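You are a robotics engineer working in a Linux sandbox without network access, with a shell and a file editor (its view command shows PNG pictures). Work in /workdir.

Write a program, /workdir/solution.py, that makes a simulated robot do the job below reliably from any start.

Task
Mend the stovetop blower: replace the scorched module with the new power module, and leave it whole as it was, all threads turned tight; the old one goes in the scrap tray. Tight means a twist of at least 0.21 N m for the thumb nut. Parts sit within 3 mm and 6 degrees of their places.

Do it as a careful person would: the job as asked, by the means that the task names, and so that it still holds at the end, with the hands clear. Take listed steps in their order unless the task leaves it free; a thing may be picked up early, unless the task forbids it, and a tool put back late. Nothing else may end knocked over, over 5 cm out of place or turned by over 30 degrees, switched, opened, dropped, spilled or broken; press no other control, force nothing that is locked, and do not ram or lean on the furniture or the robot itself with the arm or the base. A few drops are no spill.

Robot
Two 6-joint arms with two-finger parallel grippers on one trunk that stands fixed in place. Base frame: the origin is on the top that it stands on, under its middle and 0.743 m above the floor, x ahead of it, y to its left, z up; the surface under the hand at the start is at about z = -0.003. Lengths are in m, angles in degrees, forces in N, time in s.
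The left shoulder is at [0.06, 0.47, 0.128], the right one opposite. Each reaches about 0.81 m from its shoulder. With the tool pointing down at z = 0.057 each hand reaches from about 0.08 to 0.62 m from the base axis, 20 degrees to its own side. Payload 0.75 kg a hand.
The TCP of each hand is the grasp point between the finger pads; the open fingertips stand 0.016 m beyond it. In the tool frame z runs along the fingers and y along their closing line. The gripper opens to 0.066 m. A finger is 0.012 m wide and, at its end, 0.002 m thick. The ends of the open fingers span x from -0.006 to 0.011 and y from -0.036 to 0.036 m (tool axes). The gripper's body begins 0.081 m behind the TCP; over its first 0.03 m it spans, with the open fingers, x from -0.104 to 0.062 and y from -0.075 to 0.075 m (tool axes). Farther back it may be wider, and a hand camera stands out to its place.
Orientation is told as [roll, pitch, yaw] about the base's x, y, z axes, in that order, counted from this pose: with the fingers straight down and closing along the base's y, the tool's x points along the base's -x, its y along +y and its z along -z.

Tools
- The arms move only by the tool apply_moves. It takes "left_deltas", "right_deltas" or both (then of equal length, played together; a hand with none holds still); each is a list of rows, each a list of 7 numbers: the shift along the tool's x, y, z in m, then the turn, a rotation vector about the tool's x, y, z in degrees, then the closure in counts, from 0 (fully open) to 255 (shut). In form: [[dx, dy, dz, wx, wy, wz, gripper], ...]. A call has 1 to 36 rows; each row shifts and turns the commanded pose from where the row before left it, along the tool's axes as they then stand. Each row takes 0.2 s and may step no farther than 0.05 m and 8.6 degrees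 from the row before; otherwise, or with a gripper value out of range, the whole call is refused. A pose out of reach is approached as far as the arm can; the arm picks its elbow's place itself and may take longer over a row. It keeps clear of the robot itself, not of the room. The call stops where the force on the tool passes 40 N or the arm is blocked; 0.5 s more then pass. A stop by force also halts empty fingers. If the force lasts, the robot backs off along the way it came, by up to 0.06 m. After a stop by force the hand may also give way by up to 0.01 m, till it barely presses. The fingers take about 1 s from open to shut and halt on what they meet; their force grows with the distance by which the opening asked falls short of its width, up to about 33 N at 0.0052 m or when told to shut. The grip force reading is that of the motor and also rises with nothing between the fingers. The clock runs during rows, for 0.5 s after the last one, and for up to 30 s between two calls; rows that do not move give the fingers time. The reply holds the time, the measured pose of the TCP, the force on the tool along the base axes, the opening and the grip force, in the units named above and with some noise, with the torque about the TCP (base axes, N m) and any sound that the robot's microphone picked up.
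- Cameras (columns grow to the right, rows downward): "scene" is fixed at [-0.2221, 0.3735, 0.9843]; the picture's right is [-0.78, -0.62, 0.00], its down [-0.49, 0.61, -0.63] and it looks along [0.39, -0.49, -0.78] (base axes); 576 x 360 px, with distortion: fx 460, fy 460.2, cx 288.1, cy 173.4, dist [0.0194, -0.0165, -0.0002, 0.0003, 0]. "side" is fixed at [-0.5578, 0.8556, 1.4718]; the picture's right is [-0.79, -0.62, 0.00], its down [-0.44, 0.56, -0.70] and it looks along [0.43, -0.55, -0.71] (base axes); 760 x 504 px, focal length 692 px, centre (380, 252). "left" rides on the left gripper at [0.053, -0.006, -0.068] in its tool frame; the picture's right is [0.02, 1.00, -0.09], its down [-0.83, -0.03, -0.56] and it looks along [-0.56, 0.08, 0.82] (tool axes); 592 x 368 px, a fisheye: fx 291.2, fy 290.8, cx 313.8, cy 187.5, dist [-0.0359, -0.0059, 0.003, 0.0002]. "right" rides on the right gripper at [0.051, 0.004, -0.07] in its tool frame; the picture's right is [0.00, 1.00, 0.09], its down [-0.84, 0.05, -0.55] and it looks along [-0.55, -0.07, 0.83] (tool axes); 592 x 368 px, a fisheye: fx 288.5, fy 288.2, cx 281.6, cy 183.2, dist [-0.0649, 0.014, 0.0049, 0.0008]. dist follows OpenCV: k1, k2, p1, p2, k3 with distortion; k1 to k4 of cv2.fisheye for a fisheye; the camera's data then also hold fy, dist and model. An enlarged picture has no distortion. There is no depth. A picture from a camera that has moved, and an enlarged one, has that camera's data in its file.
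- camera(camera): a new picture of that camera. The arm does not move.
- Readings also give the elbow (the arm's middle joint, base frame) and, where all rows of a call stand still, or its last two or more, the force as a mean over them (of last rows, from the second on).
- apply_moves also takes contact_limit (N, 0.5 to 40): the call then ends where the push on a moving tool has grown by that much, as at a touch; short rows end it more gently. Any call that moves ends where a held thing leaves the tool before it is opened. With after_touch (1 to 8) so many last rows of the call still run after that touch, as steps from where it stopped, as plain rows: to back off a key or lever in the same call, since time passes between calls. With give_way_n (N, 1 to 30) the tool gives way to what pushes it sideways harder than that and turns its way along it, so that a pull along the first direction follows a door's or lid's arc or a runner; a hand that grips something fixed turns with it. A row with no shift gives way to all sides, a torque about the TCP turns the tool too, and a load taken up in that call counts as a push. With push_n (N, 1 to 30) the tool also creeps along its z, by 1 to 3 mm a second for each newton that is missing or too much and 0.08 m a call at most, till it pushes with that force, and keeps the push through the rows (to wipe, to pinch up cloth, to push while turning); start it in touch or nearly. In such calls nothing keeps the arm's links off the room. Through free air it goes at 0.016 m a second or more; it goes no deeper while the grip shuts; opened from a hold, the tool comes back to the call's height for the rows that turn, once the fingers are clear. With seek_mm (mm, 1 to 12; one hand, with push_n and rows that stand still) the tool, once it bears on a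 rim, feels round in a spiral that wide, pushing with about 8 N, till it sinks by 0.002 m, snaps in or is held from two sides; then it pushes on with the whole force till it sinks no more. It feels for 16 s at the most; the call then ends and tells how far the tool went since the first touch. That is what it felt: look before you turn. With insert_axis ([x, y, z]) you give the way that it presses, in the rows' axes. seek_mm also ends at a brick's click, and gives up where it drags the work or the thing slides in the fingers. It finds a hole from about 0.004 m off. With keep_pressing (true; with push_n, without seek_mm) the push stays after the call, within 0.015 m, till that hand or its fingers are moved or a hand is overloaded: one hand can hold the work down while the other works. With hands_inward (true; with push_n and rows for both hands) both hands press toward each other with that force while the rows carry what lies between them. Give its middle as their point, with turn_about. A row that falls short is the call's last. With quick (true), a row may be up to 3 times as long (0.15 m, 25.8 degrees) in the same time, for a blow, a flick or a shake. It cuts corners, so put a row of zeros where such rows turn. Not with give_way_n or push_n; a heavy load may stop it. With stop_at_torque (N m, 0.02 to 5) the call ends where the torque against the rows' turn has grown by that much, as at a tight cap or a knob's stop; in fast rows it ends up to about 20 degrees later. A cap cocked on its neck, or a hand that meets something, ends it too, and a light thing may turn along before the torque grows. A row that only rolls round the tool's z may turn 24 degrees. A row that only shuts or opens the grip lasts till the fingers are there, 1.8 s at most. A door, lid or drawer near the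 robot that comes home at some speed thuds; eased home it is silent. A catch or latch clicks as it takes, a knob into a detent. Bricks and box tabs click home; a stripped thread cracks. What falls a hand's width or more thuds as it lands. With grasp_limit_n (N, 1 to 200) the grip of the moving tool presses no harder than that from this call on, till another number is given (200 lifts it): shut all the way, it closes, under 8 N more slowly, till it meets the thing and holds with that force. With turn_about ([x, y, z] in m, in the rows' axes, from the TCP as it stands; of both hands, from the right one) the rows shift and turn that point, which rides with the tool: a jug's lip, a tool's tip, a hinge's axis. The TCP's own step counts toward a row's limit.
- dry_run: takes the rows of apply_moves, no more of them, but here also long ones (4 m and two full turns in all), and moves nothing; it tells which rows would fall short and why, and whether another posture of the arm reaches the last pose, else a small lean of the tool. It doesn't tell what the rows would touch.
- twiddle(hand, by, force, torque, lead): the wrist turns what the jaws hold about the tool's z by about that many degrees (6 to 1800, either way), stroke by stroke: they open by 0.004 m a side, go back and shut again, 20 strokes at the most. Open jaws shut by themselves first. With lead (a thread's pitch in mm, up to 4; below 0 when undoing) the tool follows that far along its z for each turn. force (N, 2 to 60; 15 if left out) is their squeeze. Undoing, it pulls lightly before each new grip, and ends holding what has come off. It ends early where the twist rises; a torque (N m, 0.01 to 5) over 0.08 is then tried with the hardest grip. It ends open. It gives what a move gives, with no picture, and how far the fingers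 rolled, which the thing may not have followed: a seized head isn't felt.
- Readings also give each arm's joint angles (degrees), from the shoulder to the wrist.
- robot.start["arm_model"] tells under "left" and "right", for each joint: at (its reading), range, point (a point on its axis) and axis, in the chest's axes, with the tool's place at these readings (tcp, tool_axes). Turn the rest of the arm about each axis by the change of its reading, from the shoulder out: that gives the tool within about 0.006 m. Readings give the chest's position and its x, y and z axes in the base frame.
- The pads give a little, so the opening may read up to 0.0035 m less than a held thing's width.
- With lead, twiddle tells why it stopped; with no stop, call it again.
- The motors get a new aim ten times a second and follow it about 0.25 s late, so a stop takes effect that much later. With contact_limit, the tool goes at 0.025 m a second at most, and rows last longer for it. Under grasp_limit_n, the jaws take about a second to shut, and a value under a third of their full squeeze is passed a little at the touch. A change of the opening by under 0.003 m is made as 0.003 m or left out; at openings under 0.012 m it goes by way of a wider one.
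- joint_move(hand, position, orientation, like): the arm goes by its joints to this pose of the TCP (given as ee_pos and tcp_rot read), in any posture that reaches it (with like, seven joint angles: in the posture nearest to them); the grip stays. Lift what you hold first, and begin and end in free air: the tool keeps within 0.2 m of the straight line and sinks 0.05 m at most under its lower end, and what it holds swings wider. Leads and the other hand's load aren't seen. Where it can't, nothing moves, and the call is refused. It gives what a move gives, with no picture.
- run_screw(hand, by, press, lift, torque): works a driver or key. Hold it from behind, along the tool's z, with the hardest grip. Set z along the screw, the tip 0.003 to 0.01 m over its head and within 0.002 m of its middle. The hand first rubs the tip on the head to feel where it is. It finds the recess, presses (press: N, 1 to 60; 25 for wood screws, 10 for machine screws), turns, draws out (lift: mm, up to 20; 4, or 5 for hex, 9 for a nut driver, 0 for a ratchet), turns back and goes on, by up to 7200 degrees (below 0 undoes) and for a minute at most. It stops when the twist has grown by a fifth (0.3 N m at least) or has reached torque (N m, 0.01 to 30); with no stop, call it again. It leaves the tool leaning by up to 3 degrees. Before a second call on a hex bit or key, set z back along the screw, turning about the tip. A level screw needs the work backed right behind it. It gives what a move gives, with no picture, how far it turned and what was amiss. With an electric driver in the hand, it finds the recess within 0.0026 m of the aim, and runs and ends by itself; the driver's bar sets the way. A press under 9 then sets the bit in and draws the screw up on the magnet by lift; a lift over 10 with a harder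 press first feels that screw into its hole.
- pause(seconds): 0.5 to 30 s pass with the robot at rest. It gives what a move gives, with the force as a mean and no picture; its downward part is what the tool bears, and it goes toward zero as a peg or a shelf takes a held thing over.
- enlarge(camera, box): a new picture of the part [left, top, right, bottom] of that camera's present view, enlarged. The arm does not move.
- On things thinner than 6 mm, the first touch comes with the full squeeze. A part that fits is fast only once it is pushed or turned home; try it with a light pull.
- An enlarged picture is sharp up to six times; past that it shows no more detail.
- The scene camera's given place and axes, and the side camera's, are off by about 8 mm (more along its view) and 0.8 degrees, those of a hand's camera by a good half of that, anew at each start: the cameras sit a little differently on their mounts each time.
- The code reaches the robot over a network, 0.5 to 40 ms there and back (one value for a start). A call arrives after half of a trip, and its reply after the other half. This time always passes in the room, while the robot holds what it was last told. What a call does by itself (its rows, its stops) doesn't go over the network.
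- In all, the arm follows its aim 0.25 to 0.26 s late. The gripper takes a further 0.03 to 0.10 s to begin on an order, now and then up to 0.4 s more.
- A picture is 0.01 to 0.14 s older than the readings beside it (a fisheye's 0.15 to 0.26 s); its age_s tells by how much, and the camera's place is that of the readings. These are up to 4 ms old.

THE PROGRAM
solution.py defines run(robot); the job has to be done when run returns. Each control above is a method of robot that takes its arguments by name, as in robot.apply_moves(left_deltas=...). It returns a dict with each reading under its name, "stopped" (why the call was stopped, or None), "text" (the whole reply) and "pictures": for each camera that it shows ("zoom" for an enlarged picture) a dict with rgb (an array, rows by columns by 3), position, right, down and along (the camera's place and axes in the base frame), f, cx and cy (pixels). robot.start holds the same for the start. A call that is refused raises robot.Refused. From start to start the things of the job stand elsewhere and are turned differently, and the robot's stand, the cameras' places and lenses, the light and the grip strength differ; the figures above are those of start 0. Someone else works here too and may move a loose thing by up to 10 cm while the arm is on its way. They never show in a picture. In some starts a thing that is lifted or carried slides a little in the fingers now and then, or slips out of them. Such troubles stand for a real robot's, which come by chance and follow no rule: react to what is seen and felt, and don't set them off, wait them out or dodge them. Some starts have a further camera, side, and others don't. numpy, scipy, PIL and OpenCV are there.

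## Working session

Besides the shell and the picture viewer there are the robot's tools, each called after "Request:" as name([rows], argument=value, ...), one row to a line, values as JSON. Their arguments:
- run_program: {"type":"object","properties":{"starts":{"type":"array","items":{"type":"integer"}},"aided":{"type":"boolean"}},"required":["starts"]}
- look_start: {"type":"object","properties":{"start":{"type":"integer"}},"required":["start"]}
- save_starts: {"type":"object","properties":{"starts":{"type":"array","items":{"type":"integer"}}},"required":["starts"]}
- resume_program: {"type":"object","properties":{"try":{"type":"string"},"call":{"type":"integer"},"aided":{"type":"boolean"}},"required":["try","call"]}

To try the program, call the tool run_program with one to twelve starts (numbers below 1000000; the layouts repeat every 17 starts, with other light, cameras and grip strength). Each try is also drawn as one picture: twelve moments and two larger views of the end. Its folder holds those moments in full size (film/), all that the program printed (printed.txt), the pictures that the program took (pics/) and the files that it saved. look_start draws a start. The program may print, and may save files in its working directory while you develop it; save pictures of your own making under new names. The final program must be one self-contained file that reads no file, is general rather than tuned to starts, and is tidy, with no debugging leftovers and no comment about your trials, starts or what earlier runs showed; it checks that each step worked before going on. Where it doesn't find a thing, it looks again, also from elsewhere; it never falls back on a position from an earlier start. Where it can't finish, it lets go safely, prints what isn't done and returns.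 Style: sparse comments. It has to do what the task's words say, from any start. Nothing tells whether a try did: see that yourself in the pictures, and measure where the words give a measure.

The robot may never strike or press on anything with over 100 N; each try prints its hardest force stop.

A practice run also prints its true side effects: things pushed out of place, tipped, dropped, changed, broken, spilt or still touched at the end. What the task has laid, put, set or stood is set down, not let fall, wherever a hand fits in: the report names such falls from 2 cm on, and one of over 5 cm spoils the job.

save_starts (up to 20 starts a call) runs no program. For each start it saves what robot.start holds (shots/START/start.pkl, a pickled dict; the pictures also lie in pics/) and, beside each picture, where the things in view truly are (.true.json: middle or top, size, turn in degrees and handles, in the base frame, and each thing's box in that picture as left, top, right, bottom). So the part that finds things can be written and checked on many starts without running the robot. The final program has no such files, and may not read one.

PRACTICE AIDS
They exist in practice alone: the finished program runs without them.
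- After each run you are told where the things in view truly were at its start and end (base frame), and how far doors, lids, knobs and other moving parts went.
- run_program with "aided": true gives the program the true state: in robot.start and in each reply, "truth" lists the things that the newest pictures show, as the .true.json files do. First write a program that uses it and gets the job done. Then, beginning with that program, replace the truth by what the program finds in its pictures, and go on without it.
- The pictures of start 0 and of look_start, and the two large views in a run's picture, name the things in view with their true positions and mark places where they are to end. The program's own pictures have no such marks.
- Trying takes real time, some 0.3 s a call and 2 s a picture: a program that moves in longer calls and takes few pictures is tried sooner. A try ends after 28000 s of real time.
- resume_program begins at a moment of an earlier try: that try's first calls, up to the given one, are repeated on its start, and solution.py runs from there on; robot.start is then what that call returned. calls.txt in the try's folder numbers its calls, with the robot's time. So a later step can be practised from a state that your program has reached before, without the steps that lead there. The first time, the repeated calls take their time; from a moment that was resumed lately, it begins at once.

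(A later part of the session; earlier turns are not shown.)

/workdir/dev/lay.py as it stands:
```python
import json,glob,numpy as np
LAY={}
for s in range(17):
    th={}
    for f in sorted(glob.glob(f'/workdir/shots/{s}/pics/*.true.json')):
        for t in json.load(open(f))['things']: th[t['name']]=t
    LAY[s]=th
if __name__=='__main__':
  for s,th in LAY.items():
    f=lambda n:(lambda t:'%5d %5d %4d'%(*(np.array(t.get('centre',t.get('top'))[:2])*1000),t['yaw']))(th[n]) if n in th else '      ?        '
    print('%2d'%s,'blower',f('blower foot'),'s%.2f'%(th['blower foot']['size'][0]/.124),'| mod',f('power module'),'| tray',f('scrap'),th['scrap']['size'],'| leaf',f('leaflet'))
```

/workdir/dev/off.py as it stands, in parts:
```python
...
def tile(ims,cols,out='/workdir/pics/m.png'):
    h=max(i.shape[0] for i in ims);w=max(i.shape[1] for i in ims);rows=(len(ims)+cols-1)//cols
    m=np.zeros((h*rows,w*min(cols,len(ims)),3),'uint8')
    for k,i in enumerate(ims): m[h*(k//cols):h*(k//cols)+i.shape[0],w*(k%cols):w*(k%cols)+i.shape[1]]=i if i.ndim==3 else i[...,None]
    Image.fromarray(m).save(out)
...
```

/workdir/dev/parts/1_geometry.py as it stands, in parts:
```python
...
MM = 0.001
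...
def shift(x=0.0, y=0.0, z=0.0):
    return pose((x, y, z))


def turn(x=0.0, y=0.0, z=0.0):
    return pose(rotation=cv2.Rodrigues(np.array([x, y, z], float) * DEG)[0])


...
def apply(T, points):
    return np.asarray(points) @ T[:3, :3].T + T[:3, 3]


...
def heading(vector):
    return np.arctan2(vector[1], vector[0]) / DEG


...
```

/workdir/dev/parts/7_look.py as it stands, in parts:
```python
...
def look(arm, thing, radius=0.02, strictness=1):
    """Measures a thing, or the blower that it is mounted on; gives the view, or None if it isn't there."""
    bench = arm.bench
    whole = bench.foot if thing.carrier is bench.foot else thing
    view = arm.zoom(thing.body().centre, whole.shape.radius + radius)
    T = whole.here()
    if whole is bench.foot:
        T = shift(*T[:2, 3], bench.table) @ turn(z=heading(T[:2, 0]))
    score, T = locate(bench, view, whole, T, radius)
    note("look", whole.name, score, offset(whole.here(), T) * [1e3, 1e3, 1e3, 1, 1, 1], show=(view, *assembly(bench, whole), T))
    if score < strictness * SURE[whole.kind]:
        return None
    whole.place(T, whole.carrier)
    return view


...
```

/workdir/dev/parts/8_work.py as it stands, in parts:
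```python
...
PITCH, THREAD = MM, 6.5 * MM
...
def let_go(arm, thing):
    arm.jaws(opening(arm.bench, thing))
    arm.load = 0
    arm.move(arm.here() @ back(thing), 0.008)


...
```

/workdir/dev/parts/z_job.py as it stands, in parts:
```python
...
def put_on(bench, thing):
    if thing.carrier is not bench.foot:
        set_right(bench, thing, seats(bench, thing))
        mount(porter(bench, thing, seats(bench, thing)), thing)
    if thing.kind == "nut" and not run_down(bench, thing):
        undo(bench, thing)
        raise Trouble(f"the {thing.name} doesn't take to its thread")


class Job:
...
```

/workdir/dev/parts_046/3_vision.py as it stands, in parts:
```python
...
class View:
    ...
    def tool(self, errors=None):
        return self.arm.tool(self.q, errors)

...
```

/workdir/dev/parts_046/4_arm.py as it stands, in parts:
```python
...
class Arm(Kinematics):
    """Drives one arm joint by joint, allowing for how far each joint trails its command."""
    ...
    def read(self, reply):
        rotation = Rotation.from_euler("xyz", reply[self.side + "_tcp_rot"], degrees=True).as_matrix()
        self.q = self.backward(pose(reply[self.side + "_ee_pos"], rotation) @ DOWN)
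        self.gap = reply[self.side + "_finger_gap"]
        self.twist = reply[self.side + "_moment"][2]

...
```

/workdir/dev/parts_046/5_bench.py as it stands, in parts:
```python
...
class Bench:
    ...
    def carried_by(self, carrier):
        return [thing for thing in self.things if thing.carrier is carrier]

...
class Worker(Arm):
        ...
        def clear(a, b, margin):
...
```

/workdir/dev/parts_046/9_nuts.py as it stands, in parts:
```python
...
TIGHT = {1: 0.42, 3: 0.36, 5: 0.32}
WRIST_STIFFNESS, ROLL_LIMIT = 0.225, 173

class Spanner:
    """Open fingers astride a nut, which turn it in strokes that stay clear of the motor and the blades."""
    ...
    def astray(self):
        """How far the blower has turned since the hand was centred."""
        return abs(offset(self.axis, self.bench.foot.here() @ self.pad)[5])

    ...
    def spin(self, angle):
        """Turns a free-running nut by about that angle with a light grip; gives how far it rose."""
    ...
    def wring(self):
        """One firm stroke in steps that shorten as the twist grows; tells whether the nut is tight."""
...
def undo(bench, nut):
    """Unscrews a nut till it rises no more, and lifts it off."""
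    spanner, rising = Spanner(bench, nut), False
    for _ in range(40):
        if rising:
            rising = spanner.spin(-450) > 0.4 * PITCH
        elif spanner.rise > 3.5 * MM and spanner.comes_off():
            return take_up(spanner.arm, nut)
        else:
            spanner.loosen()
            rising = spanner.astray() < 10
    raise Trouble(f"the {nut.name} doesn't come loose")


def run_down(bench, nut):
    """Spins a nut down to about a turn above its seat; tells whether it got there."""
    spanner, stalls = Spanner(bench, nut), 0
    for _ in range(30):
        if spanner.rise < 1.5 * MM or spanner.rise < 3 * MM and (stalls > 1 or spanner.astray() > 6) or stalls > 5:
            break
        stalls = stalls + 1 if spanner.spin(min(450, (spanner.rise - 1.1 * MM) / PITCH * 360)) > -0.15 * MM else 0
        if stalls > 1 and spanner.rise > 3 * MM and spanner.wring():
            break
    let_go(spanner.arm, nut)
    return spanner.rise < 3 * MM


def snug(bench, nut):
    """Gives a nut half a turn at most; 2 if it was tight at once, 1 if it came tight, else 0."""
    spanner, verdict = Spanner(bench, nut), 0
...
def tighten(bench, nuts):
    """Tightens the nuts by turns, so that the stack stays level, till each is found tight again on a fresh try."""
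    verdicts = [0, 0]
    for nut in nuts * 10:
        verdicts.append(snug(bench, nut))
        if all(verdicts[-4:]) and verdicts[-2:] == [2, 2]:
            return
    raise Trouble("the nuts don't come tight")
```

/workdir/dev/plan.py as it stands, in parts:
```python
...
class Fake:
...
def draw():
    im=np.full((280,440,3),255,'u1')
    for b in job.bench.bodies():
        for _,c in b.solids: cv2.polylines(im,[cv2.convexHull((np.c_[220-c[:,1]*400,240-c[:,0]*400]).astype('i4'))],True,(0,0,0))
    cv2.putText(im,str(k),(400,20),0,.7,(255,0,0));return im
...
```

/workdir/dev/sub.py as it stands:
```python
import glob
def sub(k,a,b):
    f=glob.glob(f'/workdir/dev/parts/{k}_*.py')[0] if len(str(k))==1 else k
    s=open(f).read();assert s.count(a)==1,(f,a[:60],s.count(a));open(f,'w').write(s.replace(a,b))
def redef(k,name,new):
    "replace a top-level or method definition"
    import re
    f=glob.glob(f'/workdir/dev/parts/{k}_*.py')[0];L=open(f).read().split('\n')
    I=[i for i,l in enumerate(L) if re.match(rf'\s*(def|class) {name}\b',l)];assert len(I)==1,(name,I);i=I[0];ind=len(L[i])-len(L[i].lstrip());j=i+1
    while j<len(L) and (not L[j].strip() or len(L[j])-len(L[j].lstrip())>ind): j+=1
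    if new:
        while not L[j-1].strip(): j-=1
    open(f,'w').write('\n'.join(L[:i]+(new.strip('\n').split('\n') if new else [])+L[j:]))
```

```bash
cd /workdir; rm -rf runs/047*/pics runs/047_start{164,165}/dbg/*.pkl; du -sh .; grep -v '  moved' runs/047_start520/log.txt | sed -n '/put_on first nut/,$p' | grep -v 'look first nut' | sed 's/\b0\././g' | cut -c1-110 | head -70
```

```text
6.1G	.
692 ===== put_on first nut 1562 1562
692 grip first nut 9.55
693 grip first nut 9.55
699 closed first nut -1.70 [-.1 .4 -.7 -.3 .1 .7]
704 look blower .42 [-1.4 -1.7 1.7 -.3 .1 -.3]
714 entry 0 0 [3.3 3.3] [-.0 .6 8.3 .6 .2 .0]
715 touch 2.85 -1.04
716 touch .01 -1.05
717 mounted first nut [.5 .8 5.4 1.0 .4 .1]
720 look blower .52 [-.2 .3 -.3 -.0 .2 -.1]
720 misfit first nut .76 [-.2 .2 6.9 .0 -.0 .0]
721 stroke room 50 7.93 -75.84 [-63.7 .3 103.9 .9 77.6 -41.8]
723 look blower .45 [.4 .0 -1.4 -.1 -.1 .2]
723 misfit first nut .78 [-.0 -.1 7.2 .0 -.0 .0]
730 off centre [-.1 1.3 .4] 32.80
733 look blower .38 [2.8 .3 -1.6 .2 .6 .7]
733 AGAIN the blower has moved
735 stroke room 50 7.93 -76.06 [-63.7 .3 104.3 1.0 77.2 -41.8]
737 look blower .40 [2.2 .8 -.4 .2 .1 -.2]
746 confirm blower .52 [188.7 117.5 -6.3]
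746 stroke room 50 7.93 -75.22 [-63.2 .7 104.3 .8 77.0 -41.8]
748 look blower .40 [-.1 -.6 1.4 .0 .1 .2]
748 misfit first nut .78 [-.3 -.8 6.8 .1 .0 -.0]
758 off centre [2.2 1.5 7.7] 65.50
766 look blower .38 [1.1 1.4 3.2 .5 -.0 .5]
766 AGAIN the blower has moved
768 stroke room 50 7.93 -75.35 [-63.2 .7 103.9 .7 77.3 -41.8]
770 look blower .40 [.8 1.6 2.5 .3 -.3 -.4]
770 misfit first nut .76 [-.5 -1.0 5.8 .1 -.1 .0]
774 off centre [-.4 -.6 -5.9] 32.50
780 look blower .38 [.7 .3 -2.1 -.3 .3 1.4]
780 AGAIN the blower has moved
782 stroke room 50 7.93 -75.24 [-63.3 .6 103.5 1.2 78.0 -41.8]
784 look blower .40 [.3 -.1 -.4 .0 .2 1.1]
784 misfit first nut .79 [-.8 -1.1 5.5 .1 -.0 .0]
789 off centre [-.1 .0 -2.0] 32.80
796 look blower .38 [1.1 .3 -2.3 -.3 .1 .4]
796 AGAIN the blower has moved
798 stroke room 50 7.93 -71.21 [-63.2 .7 103.5 1.0 78.0 -46.8]
800 look blower .40 [.2 .5 .9 -.1 -.3 -.9]
800 misfit first nut .80 [-.9 -.8 4.8 .1 .0 .0]
805 off centre [-.3 -.4 -1.7] 32.80
808 look blower .39 [2.8 -1.2 -2.5 -.6 .4 -.1]
808 AGAIN the blower has moved
810 stroke room 50 7.93 -75.42 [-63.3 .5 103.5 1.2 78.0 -41.8]
812 look blower .41 [2.8 -.4 -1.7 .1 .2 -.6]
812 misfit first nut .79 [-.6 -1.0 4.3 .1 -.0 .0]
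817 off centre [-.2 -.1 -.7] 32.80
820 look blower .39 [1.8 -.8 -.5 -.7 .2 .1]
820 AGAIN the blower has moved
822 stroke room 50 7.93 -74.31 [-62.8 1.2 103.1 1.1 78.0 -41.8]
824 look blower .39 [1.7 .5 .8 -.2 -.1 -1.0]
833 confirm blower .53 [193.4 117.9 -5.4]
833 stroke room 50 7.93 -72.51 [-62.0 1.1 103.6 .4 77.1 -41.8]
835 look blower .42 [1.3 1.1 3.6 .5 -.8 -.0]
835 misfit first nut .76 [-.9 -.2 3.5 .1 -.1 .0]
841 off centre [1.9 1.3 6.5] 65.30
850 look blower .36 [.9 -.2 -2.7 -.2 .6 1.1]
850 AGAIN the blower has moved
851 ===== unload  1963 2046
852 ===== unload  1964 2047
853 ===== stand_back  1966 2047
854 ===== stand_back  1969 2049
```

```bash
cd /workdir; rm -f runs/047_start{514,515,518,521}/dbg/*_{look,misfit,calib,scan}.pkl runs/047_start{517,519,522,523}/dbg/*_{look,misfit,calib}.pkl runs/047_start{519,523}/dbg/*_scan.pkl; du -sh .; grep -v '  moved' runs/047_start520/log.txt | awk '/=====/||/INJECT/||/heard/{print substr($0,1,70)} /(look|confirm) blower/{s=$0;gsub(/[][]/,"",s);split(s,w," ");printf "%s:%s",w[1],substr(w[4],2); if(w[2]=="confirm")printf "C"; else if(w[10]^2>4||w[5]^2+w[6]^2>16) printf "(%d,%d,%d°)",w[5],w[6],w[10]; printf " "}' | head -40; ./sh_ 3 0.8 047_start520:723,733,850
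```

```text
4.1G	.
0 ===== survey  0 0
71 ===== take_off first nut 169 177
75:.61 86:.65 89:.63 92:.63 94:.61 97:.63 100:.63 102:.61 105:.64 108:.62 110:.62 113:.62 116:.62 118:.61 121:.62 124:.61 126:.62 132:.62 135:.62 148 ===== take_off second nut 372 418
151:.62 163:.64 166:.65 169:.64 172:.64 175:.63 186:.63 189:.62 196:.66 199:.66 211 ===== take_off motor bracket 545 620
214:.64 230 ===== take_off heat sink 581 656
233:.67 243 INJECT heat sink [135.3 97.4 163.4] 0.00
249:.69 252:.68 268 ===== take_off copper plate 649 717
271:.58 297 INJECT copper plate [155.0 111.3 184.1] 0.00
319 ===== scrap scorched module 746 798
326:.56 355 !! None ['heard: thud']
357 INJECT scorched module [119.3 -17.1 113.0] 0.00
394 ===== put_on power module 907 920
427:.55 450:.58 450 ===== put_on copper plate 1015 1010
495:.58 514:.56 514 ===== put_on heat sink 1131 1106
527:.62 566:.65 566 ===== put_on motor bracket 1214 1182
579:.69 614:.62 614 ===== put_on second nut 1300 1265
626:.53 637:.59 640:.61 649:.55 652:.54 655:.53 658:.52 661:.52 664:.53 666:.56 669:.23(-12,7,-4°) 673:.24(-7,6,0°) 682:.56C 684:.51 692 ===== put_on first nut 1562 1562
704:.42 720:.52 723:.45 733:.38 737:.40 746:.52C 748:.40 766:.38 770:.40 780:.38 784:.40 796:.38 800:.40 808:.39 812:.41 820:.39 824:.39 833:.53C 835:.42 850:.36 851 ===== unload  1963 2046
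852 ===== unload  1964 2047
853 ===== stand_back  1966 2047
854 ===== stand_back  1969 2049
4
```

View /workdir/pics/m.png

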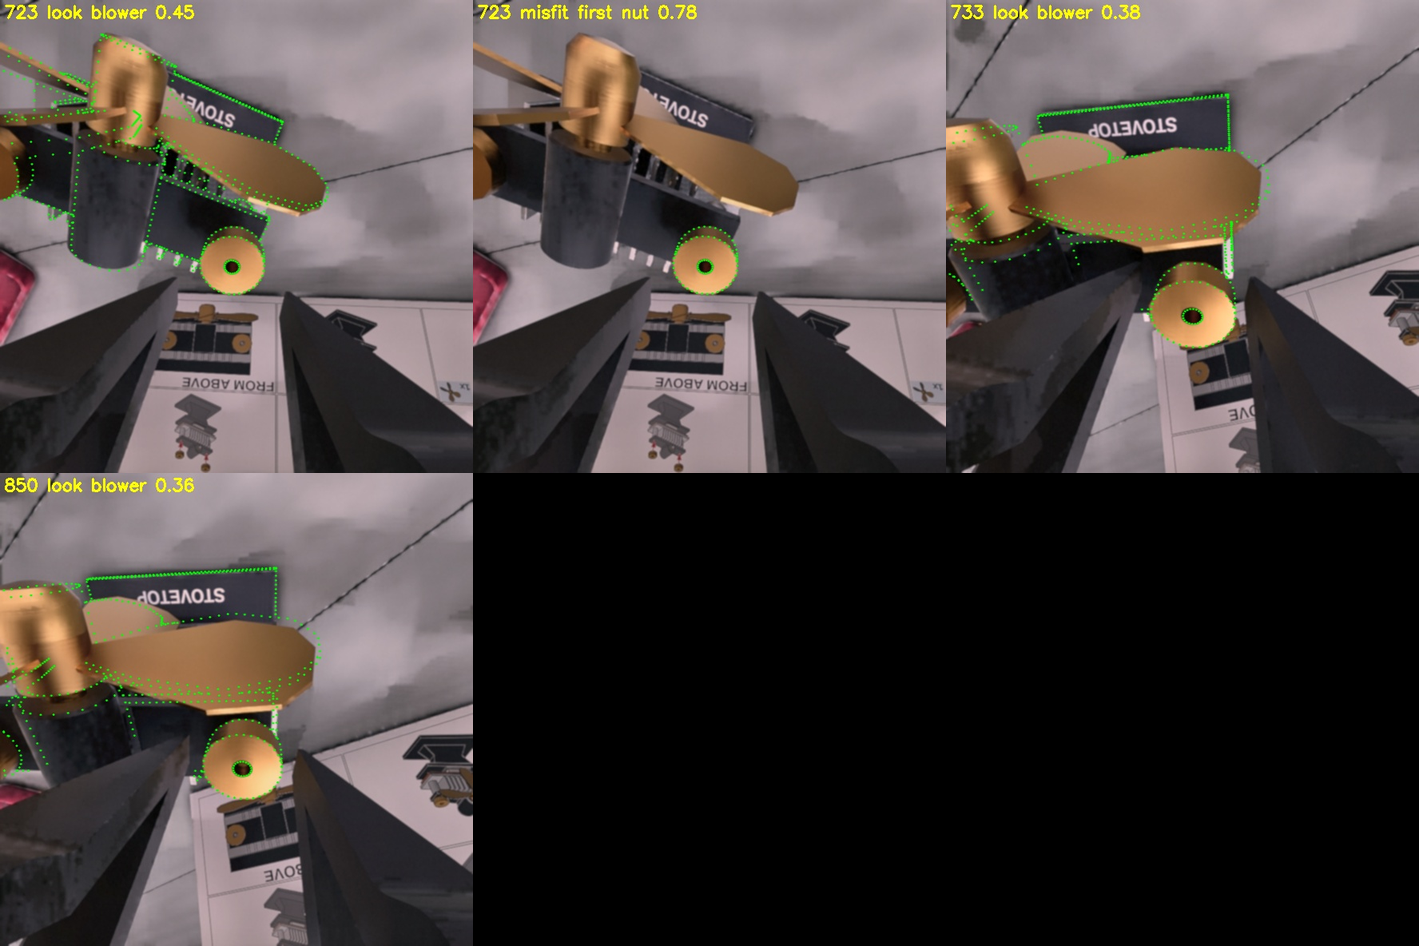

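```bash
cd /workdir; grep -v '  moved' runs/047_start520/log.txt | awk '$1>=604 && $1<=692' | grep -v 'look second nut\|look blower\|look motor' | sed 's/\b0\././g' | cut -c1-100; cat > rd <<'E'
#!/usr/bin/env python3
# rd RUNGLOB : nut rises while running down, with blower turns
import sys,glob
for d in sorted(glob.glob('/workdir/runs/'+sys.argv[1])):
    on=False;out=''
    for l in open(d+'/log.txt'):
        w=l.replace('[',' ').replace(']',' ').split()
        if len(w)<2: continue
        if w[1]=='=====': on=w[2]=='put_on' and 'nut' in w;out+=' |'*on
        if not on: continue
        if w[1]=='misfit' and float(w[-4])<3.6: out+=' '+w[-4]
        if w[1]=='look' and w[2]=='blower' and (abs(float(w[-1]))>2.5 or float(w[3])<.4): out+=' (%s %d°)'%(w[3][1:],float(w[-1]))
    print(d.split('start')[1],out[:150])
E
chmod +x rd; ./rd '04[47]_*'; ./rd '035*'
```

```text
605 entry 0 0 [4.9 5.3] [.2 .7 14.1 .6 -.1 -.1]
607 entry 0 0 [10.3 11.7] [.3 .9 8.2 1.4 .1 -.2]
609 touch 3.04 1.21
610 touch .10 1.11
611 mounted motor bracket [.0 .2 1.1 .3 .0 -.0]
614 misfit motor bracket .62 [.3 -.0 -.0 1.0 .1 -.2]
614 ===== put_on second nut 1300 1265
614 grip second nut 9.39
615 grip second nut 9.39
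621 closed second nut -1.70 [-1.1 -.2 -.3 -.1 -.0 .2]
632 entry 0 0 [3.6 3.6] [.5 -.2 7.9 -.1 -.1 -.1]
633 touch 1.02 .41
634 mounted second nut [.9 -.0 6.8 .0 -.1 -.1]
637 misfit second nut .77 [-.1 .2 7.2 .0 -.1 .0]
638 stroke room 80 10.07 39.19 [-74.1 12.2 88.5 .9 81.4 101.9]
640 misfit second nut .73 [-.1 -.0 6.8 .0 -.1 .0]
646 off centre [.2 1.4 .3] 32.80
649 misfit second nut .76 [.8 .6 6.8 -.0 -.0 .0]
649 off centre [.8 1.0 -.3] 32.80
652 misfit second nut .74 [.8 .5 6.0 -.0 -.0 .0]
652 off centre [.8 .7 -.6] 32.80
655 misfit second nut .69 [1.0 .4 5.0 -.0 -.1 .0]
655 off centre [1.1 1.5 -.6] 32.20
658 misfit second nut .72 [1.1 .3 3.6 -.1 .0 .0]
658 off centre [.7 .4 -.4] 32.80
661 misfit second nut .70 [1.2 .3 2.8 .0 -.0 -.0]
661 off centre [1.1 .3 -.3] 32.20
664 misfit second nut .71 [1.2 .2 1.8 -.1 .0 .0]
664 off centre [.8 .3 -.4] 32.80
666 misfit second nut .71 [-.6 .1 2.0 -.0 -.1 .0]
666 off centre [-.1 1.6 -.0] 32.80
669 AGAIN the blower has moved
671 stroke room 80 10.13 41.16 [-73.6 13.0 87.2 .5 82.7 101.9]
682 confirm blower .56 [187.1 117.6 -5.3]
682 stroke room 80 7.91 -142.69 [-75.7 10.9 90.7 1.3 80.5 12.7]
684 misfit second nut .63 [-.1 .3 .2 -.1 -.1 -.0]
692 ===== put_on first nut 1562 1562
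692 grip first nut 9.55
500  | 3.1 2.8 2.6 1.9 1.5 1.8 1.1 0.9 | 3.5 3.1 2.9 2.1 1.4
501  | 3.5 2.6 1.7 1.4 | 3.1 2.4 1.6 1.4
502  | 2.7 1.6 2.0 1.2 | 3.5 3.2 2.5 2.2 1.4 1.0
503  | 3.2 2.1 1.5 1.0 | 2.9 2.6 2.8 2.7 1.9 1.7 1.4
504  | 2.7 1.8 1.1 | 2.8 2.7 2.4 1.9 0.7
505  | 3.5 2.6 1.5 1.2 | 3.2 2.5 2.0 1.5 1.4
506  | 3.2 3.0 2.5 2.1 2.0 1.4 1.1 | 3.3 2.7 2.4 1.9 1.0
507  | 3.3 2.5 1.4 | 2.4 2.0 1.5
508 
509  | 3.3 1.9 1.8 1.0 | 3.5 2.8 2.1 1.7 1.4
510 
513  | 3.4 2.7 2.6 (.57 -4°) 2.1 1.9 1.5 | 3.5 3.4 2.8 2.3 2.0 1.5 1.5 1.4
164  | 3.4 2.3 1.0 | 3.2 3.1 3.3 2.5 2.2 1.2
165  | 3.1 2.2 1.4 | 3.3 2.8 2.2 1.8 1.4
514  | 2.8 1.6 1.4 | 3.3 2.8 2.2 1.4
515  | 3.5 2.8 2.3 1.5 1.8 0.9 0.8 | 3.5 2.5 2.3 1.5 1.0
516  | (.59 -3°) 3.1 (.57 -3°) 3.0 3.0 3.1 2.3 2.0 1.6 1.3 | 3.2 2.8 2.2 1.5 1.3
517  | 3.4 2.7 2.2 2.2 1.8 1.3 | 3.1 2.5 1.8 1.5
518  | 2.7 2.1 1.1 | 3.5 3.1 2.4 2.0 1.1
519 
520  | 2.8 1.8 2.0 (.23 -4°) (.24 0°) 0.2 | (.38 0°) (.38 0°) (.38 1°) (.38 0°) (.39 0°) (.39 0°) (.39 -1°) 3.5 (.36 1°)
521  | 3.2 2.0 1.4 | 3.5 2.7 2.4 2.1 1.5 1.4
522 
523 
136  | 2.6 1.5 | 3.5 2.8 2.5 2.1 1.4
137  | 3.5 2.6 1.4 | 3.3 2.9 2.2 1.4
138  | 2.6 1.7 1.0 | 3.1 2.5 2.5 2.1 1.2 0.9
139  | 3.1 3.4 2.7 2.1 2.2 1.5 0.8 | 3.1 2.6 2.5 2.0 1.7 0.9
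140  | 3.4 1.9 1.6 1.3 | 3.1 2.4 2.1 1.2
141  | 3.2 2.9 2.9 2.4 1.7 1.4 | 3.3 2.9 2.3 2.0 1.0
142  | (.59 -2°) 3.0 1.8 1.6 1.0 | 3.1 2.4 1.8 1.2
143  | 3.0 2.9 2.6 1.9 1.7 1.3 | 3.5 2.8 2.1 1.6 1.2
144  | 2.5 1.4 | 3.2 2.8 2.2 1.7 1.4
145  | 2.3 1.3 | 3.1 3.0 2.0 2.2 1.2 0.5
146  | 3.2 3.1 1.3 | 3.3 2.8 2.9 2.4 1.9 1.6 0.8
147  | 3.0 2.1 1.6 0.9 | 3.1 2.8 2.2 1.9 1.0
```

```bash
cd /workdir/dev; python3 - <<'E'
from sub import *
redef(9,'run_down','''def run_down(bench, nut):
    """Spins a nut down to nearly two turns above its seat; tells whether it got there."""
    spanner, stalls, angle = Spanner(bench, nut), 0, BATCH
    for _ in range(30):
        if spanner.rise < 2.1 * MM or spanner.rise < 2.8 * MM and angle < BATCH:
            break
        if spanner.rise < 3.2 * MM and (stalls > 1 or spanner.astray() > 6) or stalls > 5:
            break
        angle = min(BATCH, (spanner.rise - 1.6 * MM) / PITCH * 360)
        stalls = stalls + 1 if spanner.spin(angle) > -0.15 * MM else 0
        if stalls > 1 and spanner.rise > 3.2 * MM and spanner.wring():
            break
    let_go(spanner.arm, nut)
    return spanner.rise < 3.2 * MM
''')
sub(9,'WRIST_STIFFNESS, ROLL_LIMIT = 0.225, 173','WRIST_STIFFNESS, ROLL_LIMIT, BATCH = 0.225, 173, 450')
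sub(9,'spanner.spin(-450)','spanner.spin(-BATCH)')
sub(9,'for nut in nuts * 10:','for nut in nuts * 14:')
sub(7,'''        T = shift(*T[:2, 3], bench.table) @ turn(z=heading(T[:2, 0]))
''','''        T, strictness = shift(*T[:2, 3], bench.table) @ turn(z=heading(T[:2, 0])), 0.85
''')
E
cd ..; rm -f runs/047_start520/dbg/*.pkl; grep -v '  moved' runs/047_start516/log.txt | awk '/AGAIN stopped/{on=1} on&&$1<=540' | grep -v 'look copper\|grip .*-1000\|look heat\|module\|tray' | sed 's/\b0\././g' | cut -c1-120 | head -64
```

```text
280 AGAIN stopped in row 23 (left hand): the held thing left the tool; the commanded pose is now the measured one
285 confirm copper plate .23 [276.9 244.9 30.8]
285 truth False heat sink [227.0 181.0 13.0] [121.0 49.0 37.0] mine [260.0 201.3 35.7] [-.1 -.0 10.0]
293 confirm copper plate .73 [331.4 250.1 -5.5]
293 truth True copper plate [337.0 250.0 -2.0] [117.0 39.0 8.0] mine [331.0 250.0 -1.6] [-.0 -1.0 9.9]
300 look blower .60 [-.2 .4 -.4 .3 .2 -.3]
313 touch 3.71 .16
314 touch .11 .05
335 touch 1.82 -.06
336 touch 1.10 -1.16
337 touch .22 -1.38
356 look blower .57 [.5 1.0 .3 -.2 -.0 .4]
380 touch 1.37 2.66
381 touch 2.57 .09
382 touch -.01 .09
386 look blower .57 [-.2 .2 .6 -.2 -.0 -.3]
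386 ===== put_on copper plate 927 999
386 grip copper plate 9.18
387 grip copper plate 9.18
396 closed copper plate -.12 [-.1 .4 -.4 -.3 .1 .6]
402 look blower .62 [-.6 -.5 .5 .1 .1 -.2]
409 entry 0 0 [4.9 4.7] [.3 .6 60.1 .1 .3 -.1]
411 entry 0 0 [11.7 10.0] [.2 .1 54.0 1.0 .5 -.2]
413 touch -.05 38.20
414 touch .01 38.18
415 mounted copper plate [1.5 -5.3 38.4 -4.2 -2.1 -.3]
415 AGAIN the copper plate sticks on its way down
421 look blower .57 [.7 -.0 .0 -.0 -.0 -.0]
441 entry 0 0 [4.4 5.2] [.5 -.6 60.1 -.5 .4 -.1]
443 entry 0 0 [11.3 10.0] [.4 -1.8 54.2 .7 1.0 .1]
445 touch -.10 34.70
446 touch .12 34.58
447 mounted copper plate [2.2 -6.5 34.9 -3.7 -2.0 -.2]
447 AGAIN the copper plate sticks on its way down
451 confirm copper plate .66 [267.1 26.1 85.1]
451 truth True copper plate [274.0 25.0 86.0] [117.0 39.0 8.0] mine [267.2 26.0 89.0] [.0 .3 10.0]
452 look blower .33 [-.6 -1.4 -3.2 .2 .0 .1]
454 confirm blower .33 [279.5 25.6 -6.2]
463 confirm blower .43 [267.5 24.3 -6.5]
463 AGAIN the blower has moved
465 confirm copper plate .72 [267.2 24.6 81.6]
465 truth True copper plate [274.0 25.0 86.0] [117.0 39.0 8.0] mine [267.1 24.6 85.5] [.0 -.3 10.0]
466 look blower .66 [-.0 .4 .7 -.0 -.1 .2]
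466 misfit copper plate .77 [.1 -.1 -.3 1.2 -.2 .3]
466 ===== put_on heat sink 1095 1184
466 grip heat sink 15.00
467 grip heat sink 15.00
477 confirm heat sink .73 [220.4 180.3 -5.1]
477 grip heat sink 11.25
483 closed heat sink -.58 [-.7 .2 -.5 -.2 -.1 -.2]
489 look blower .61 [-.9 -.2 .9 .0 .2 .3]
513 entry 0 0 [5.0 4.3] [.3 .1 52.5 .5 .3 -.2]
515 entry 0 0 [13.6 11.5] [.3 .5 44.5 1.5 .8 -.2]
517 entry 0 0 [19.9 17.2] [.7 -.1 38.5 2.0 .9 -.2]
519 touch 3.98 -.25
520 touch -.01 -.24
521 mounted heat sink [-.1 .6 -.1 .3 .1 .0]
524 look blower .64 [.7 .5 -.4 -.1 -.1 -.0]
524 misfit heat sink .66 [.1 .1 -.1 .2 -.1 .1]
524 ===== put_on motor bracket 1208 1284
524 grip motor bracket 15.00
525 grip motor bracket 15.00
527 look motor bracket .63 [.7 .1 -.1 -.1 .1 -.9]
533 closed motor bracket -1.12 [-.1 -.5 .7 -.5 .1 .2]
```

```bash
cd /workdir; rm -f runs/047_start516/dbg/*.pkl; cat dev/plan.py; cat dev/planall.sh; grep -v '  moved' runs/047_start517/log.txt | awk '$1>=592' | grep 'truth\|AGAIN\|=====' | sed 's/\.0\b//g' | awk '/truth False/{n++; if(n<3)print; next} {print}' | cut -c1-130 | head -24
```

```text
exec(open('off.py').read())
from lay import LAY
import traceback
class Fake:
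    Refused=KeyError
    def __init__(s,k): s.start=pickle.load(open(f'/workdir/shots/{k}/start.pkl','rb'))
def follow(s,path,free=True):
    bad=[q for q in path if ((q<JOINT_LOW-3)|(q>JOINT_HIGH+3)).any()]
    if bad: print('   LIMIT',bad[0].round())
    s.q=s.aim=path[-1]
Arm.follow=follow;Arm.jump=lambda s,q:follow(s,[q])
def jaws(s,g,sq=None): s.gap=g or W[0];s.closure=0 if g else 255
Arm.jaws=jaws;W=[0];Arm.trim=Arm.touch_down=Arm.relax=lambda *a:None
_pick=pick
def pick(a,t,p): W[0]=width(a.bench,t);_pick(a,t,p);L=inverse(t.local);OUT.append('%s%s:%d/%d@%d'%(a.side[0].upper(),t.name[:3],G[0],round(np.arccos(min(1,-L[2,2]))/DEG),100*a.span(t.here())))
def look(*a): return True
def misfit(*a): return np.zeros(6)
def thread_on(a,t,g): a.q=a.joints(raised(g,.007)@inverse(t.local))
def run_down(b,n): s=Spanner(b,n);let_go(s.arm,n);return True
def snug(b,n): s=Spanner(b,n);_lg(s.arm,n);OUT.pop();return 2
def undo(b,n): s=Spanner(b,n);a=s.arm;n.local=raised(n.seat,.007);s.centre(.004);W[0]=width(a.bench,n);a.jaws(0);take_up(a,n)
def note(*a,**k):
    if a[0]=='grip': G[0]=a[2]
    if a[0]=='stroke room': OUT.append('s%d(%.1f)'%(a[1],a[2]))
G=[0];_lg=let_go
def let_go(a,t): OUT.append('>%d'%(100*a.span(t.here())));_lg(a,t)
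Arm.zoom=Arm.glance=lambda *a:None
def find_blower(*v): return tpose(L['blower foot'])
def spot_leaflet(*a): return tpose(L['leaflet'])@turn(z=90)@shift(-.096)
def fit_leaflet(*a): return easel(5).at(spot_leaflet())
def feel_top(*a): return 0
def plausible(*a): return True
def lookalikes(*a): return []
def calibrate(a,v,T,s,k): a.doubt=2*MM;OUT.append(f'{a.side}{len(v)}');return T,L['blower foot']['size'][0]/.124
def search(b,t,v=None):
    x=L['scrap'];t.place(tpose(L['power module']) if t.kind=='module' else shift(*x['top'][:2],b.table)@turn(z=x['yaw']));assert confirm(b,t,t.here())
def locate(b,v,t,T,r): return 1,T
ims=[]
def draw():
    im=np.full((280,440,3),255,'u1')
    for b in job.bench.bodies():
        for _,c in b.solids: cv2.polylines(im,[cv2.convexHull((np.c_[220-c[:,1]*400,240-c[:,0]*400]).astype('i4'))],True,(0,0,0))
    cv2.putText(im,str(k),(400,20),0,.7,(255,0,0));return im
for k in map(int,sys.argv[1:]):
    L=LAY[k];OUT=[];t=time.time();job=Job(Fake(k));im=None
    try:
        while job.steps:
            st=job.steps.pop(0)[1:];st[0](job.bench,st[1])
    except Trouble as e:
        tb=e.__traceback__
        while tb.tb_next: tb=tb.tb_next
        F=tb.tb_frame.f_locals;ims.append(draw())
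        if 'ends' in F:
            a=F['self']
            for q in F['ends']: print('  ',a.side,q.round(),(a.tool(q)[:3,3]*1e3).round(),[round(1e3*F['clearance'](x)) for x in a.line(a.tool(q),a.via(a.tool(q),.3),.02)],a.joints(a.via(a.tool(q),.3)).round())
        OUT.append('FAIL '+st[0].__name__+' '+str(e)+' '+str([f.name for f in traceback.extract_tb(e.__traceback__)][2:]))
    print(k,int(time.time()-t),' '.join(OUT).replace('/0','').replace(' >','>'),flush=True)
if ims: tile(ims,3,'/workdir/pics/m%s.png'%sys.argv[1])
export OMP_NUM_THREADS=1 OPENBLAS_NUM_THREADS=1; cd /workdir/dev; python3 plan.py 0 1 2 3 4 5 6 7 > /tmp/a.txt 2>&1 & python3 plan.py 8 9 10 11 12 13 14 15 16 >/tmp/b.txt 2>&1; wait; cat /tmp/a.txt /tmp/b.txt
592 AGAIN injected
596 truth False motor bracket [185 189 142] [117 38 57] mine [183.7 138.5 147.6] [-0 0 10]
604 truth True thumb nut [205 105 -2] [25 25 15] mine [205.7 104.2 -2.5] [0 0 10]
618 truth True thumb nut [203 108 -1] [25 25 15] mine [203.6 106.9 -0.1] [0 0 10]
653 truth False thumb nut [202 112 0] [25 25 15] mine [193.2 68.2 -0.1] [0 0 10]
760 AGAIN the second nut can't be found
871 AGAIN the second nut can't be found
964 truth True scorched module [222 -109 1] [39 39 12] mine [207.9 -115 4] [-0 10 0]
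1083 AGAIN the second nut can't be found
1172 truth True scrap tray [180 -125 3] [125 94 24] mine [167.3 -128 6.1] [0 10 0.1]
1304 AGAIN the second nut can't be found
1373 truth True thumb nut [202 112 0] [25 25 15] mine [201.5 109 4.2] [0 0 10]
1387 truth True thumb nut [200 110 0] [25 25 15] mine [199.9 105.7 1.3] [0 -0 10]
1414 truth True thumb nut [200 110 0] [25 25 15] mine [200.5 108.8 5] [-0 6.6 7.5]
1427 truth True thumb nut [200 110 0] [25 25 15] mine [200.3 108.5 5.1] [0 6.6 7.5]
1454 truth True thumb nut [78 -56 -2] [25 25 15] mine [78.7 -56.5 1.1] [0 0 10]
1605 ===== put_on first nut 3486 3213
1709 ===== tighten  3736 3471
2254 ===== stand_back  4503 4396
2255 ===== stand_back  4507 4398
```

```bash
cd /workdir/dev; cat > plan5.py <<'E'
# draws berths and carry paths for layouts; prints fall-risk shares
src=open('plan.py').read().split("for k in map(int,sys.argv")[0];exec(src)
_f=Arm.follow;PATH=[]
def follow2(s,path,free=True):
    for t in s.bench.carried_by(s):
        if len(path)>4: PATH.extend((t.kind,apply(s.tool(q)@t.local,t.shape.centre)) for q in path)
    _f(s,path,free)
Arm.follow=follow2
COL={'nut':(0,160,0),'bracket':(255,0,0),'sink':(0,0,255),'copper':(255,150,0),'module':(200,0,200)}
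for k in map(int,sys.argv[1:]):
    L=LAY[k];OUT=[];PATH.clear();t=time.time();job=Job(Fake(k));im=None
    try:
        while job.steps:
            st=job.steps.pop(0)[1:]
            if st[0] is scrap: im=draw()
            st[0](job.bench,st[1])
    except Trouble as e: OUT.append('FAIL '+st[0].__name__+' '+str(e));im=draw()
    for kind,p in PATH: cv2.circle(im,(int(220-p[1]*400),int(240-p[0]*400)),2 if p[2]>.13 else 1,COL[kind],-1)
    cv2.imwrite(f'/tmp/lay{k:02d}.png',im[30:,50:390,::-1])
    print(k,int(time.time()-t),' '.join(o for o in OUT[2:] if o[0] in 'LRF').replace('/0',''),'| minx',*[round(100*min([p[0] for kd,p in PATH if kd==c] or [9])) for c in('bracket','nut','sink')],flush=True)
E
cat > plan5.sh <<'E'
export OMP_NUM_THREADS=1 OPENBLAS_NUM_THREADS=1; cd /workdir/dev; python3 plan5.py 0 1 2 3 4 5 6 7 > /tmp/a.txt 2>&1 & python3 plan5.py 8 9 10 11 12 13 14 15 16 >/tmp/b.txt 2>&1; wait; cat /tmp/a.txt /tmp/b.txt > /tmp/c.txt
python3 -c "
from off import *
tile([cv2.imread(f)[...,::-1] for f in sorted(glob.glob('/tmp/lay*.png'))],5)
import re
for l in open('/tmp/c.txt'):
    m=[int(x) for x in re.findall(r':(-?\d+)',l)];print(*l.split()[:2],'n',len(m),'low',[x for x in re.findall(r'\S+:[-0-6](?!\d)\S*',l)],l.split('|')[-1].strip(),re.findall('FAIL.*\|',l) or '')
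"
E
chmod +x plan5.sh; ./plan5.sh
```

```text
<string>:6: SyntaxWarning: invalid escape sequence '\|'
Traceback (most recent call last):
  File "<string>", line 3, in <module>
    tile([cv2.imread(f)[...,::-1] for f in sorted(glob.glob('/tmp/lay*.png'))],5)
    ~~~~^^^^^^^^^^^^^^^^^^^^^^^^^^^^^^^^^^^^^^^^^^^^^^^^^^^^^^^^^^^^^^^^^^^^^^^^^
  File "/workdir/dev/off.py", line 24, in tile
    h=max(i.shape[0] for i in ims);w=max(i.shape[1] for i in ims);rows=(len(ims)+cols-1)//cols
ValueError: max() iterable argument is empty
```

View /workdir/pics/m.png

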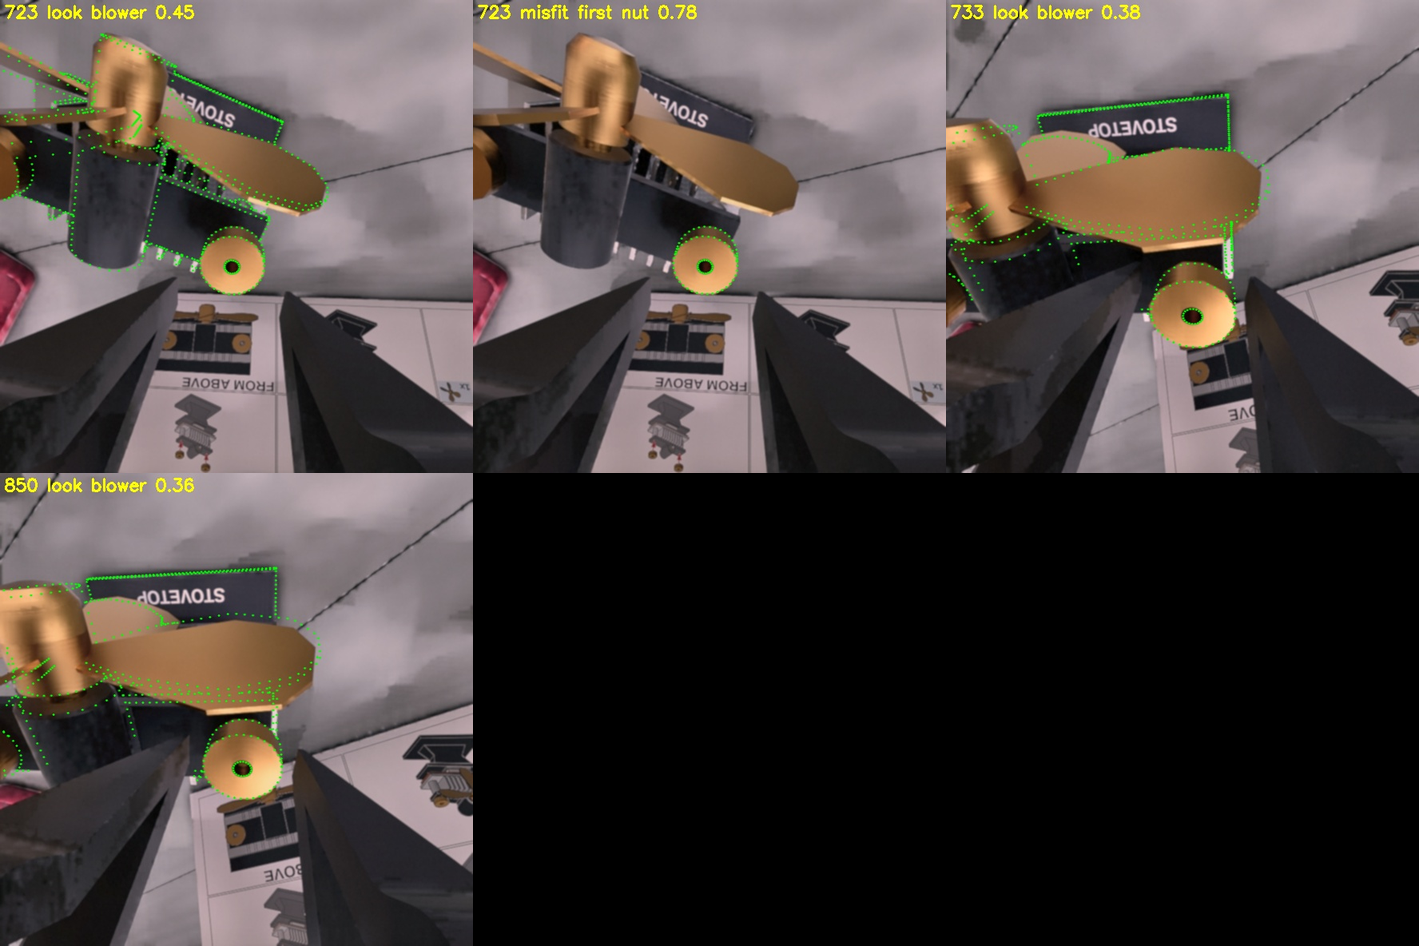

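```bash
cd /workdir/dev; tail -3 /tmp/a.txt; sed -i 's/^def lookalikes(\*a): return \[\]/&\ndef propped(*a): return 0,None/' plan.py; sed -i "s/re.findall('FAIL.\*\\\\|',l)/re.findall('FAIL.{40}',l)/" plan5.sh; ./plan5.sh
```

```text
    ray = view.camera()[:3, 3] - G[:3, 3]
          ^^^^^^^^^^^
AttributeError: 'NoneType' object has no attribute 'camera'
0 11 n 11 low [] minx 2 8 13 
1 11 n 10 low [] minx 8 0 20 
2 9 n 10 low [] minx 2 11 8 
3 11 n 11 low [] minx 23 4 14 
4 9 n 10 low [] minx 17 18 8 
5 9 n 11 low [] minx 2 17 15 
6 9 n 11 low [] minx 18 0 23 
7 7 n 10 low [] minx 4 10 14 
8 10 n 10 low [] minx 11 2 7 
9 10 n 10 low [] minx 8 13 14 
10 17 n 12 low [] minx 2 9 13 
11 9 n 10 low [] minx 14 14 2 
12 8 n 10 low [] minx 8 6 4 
13 9 n 11 low [] minx 2 14 12 
14 12 n 11 low [] minx 7 0 3 
15 10 n 10 low [] minx 6 0 11 
16 11 n 10 low [] minx 14 15 8 
```

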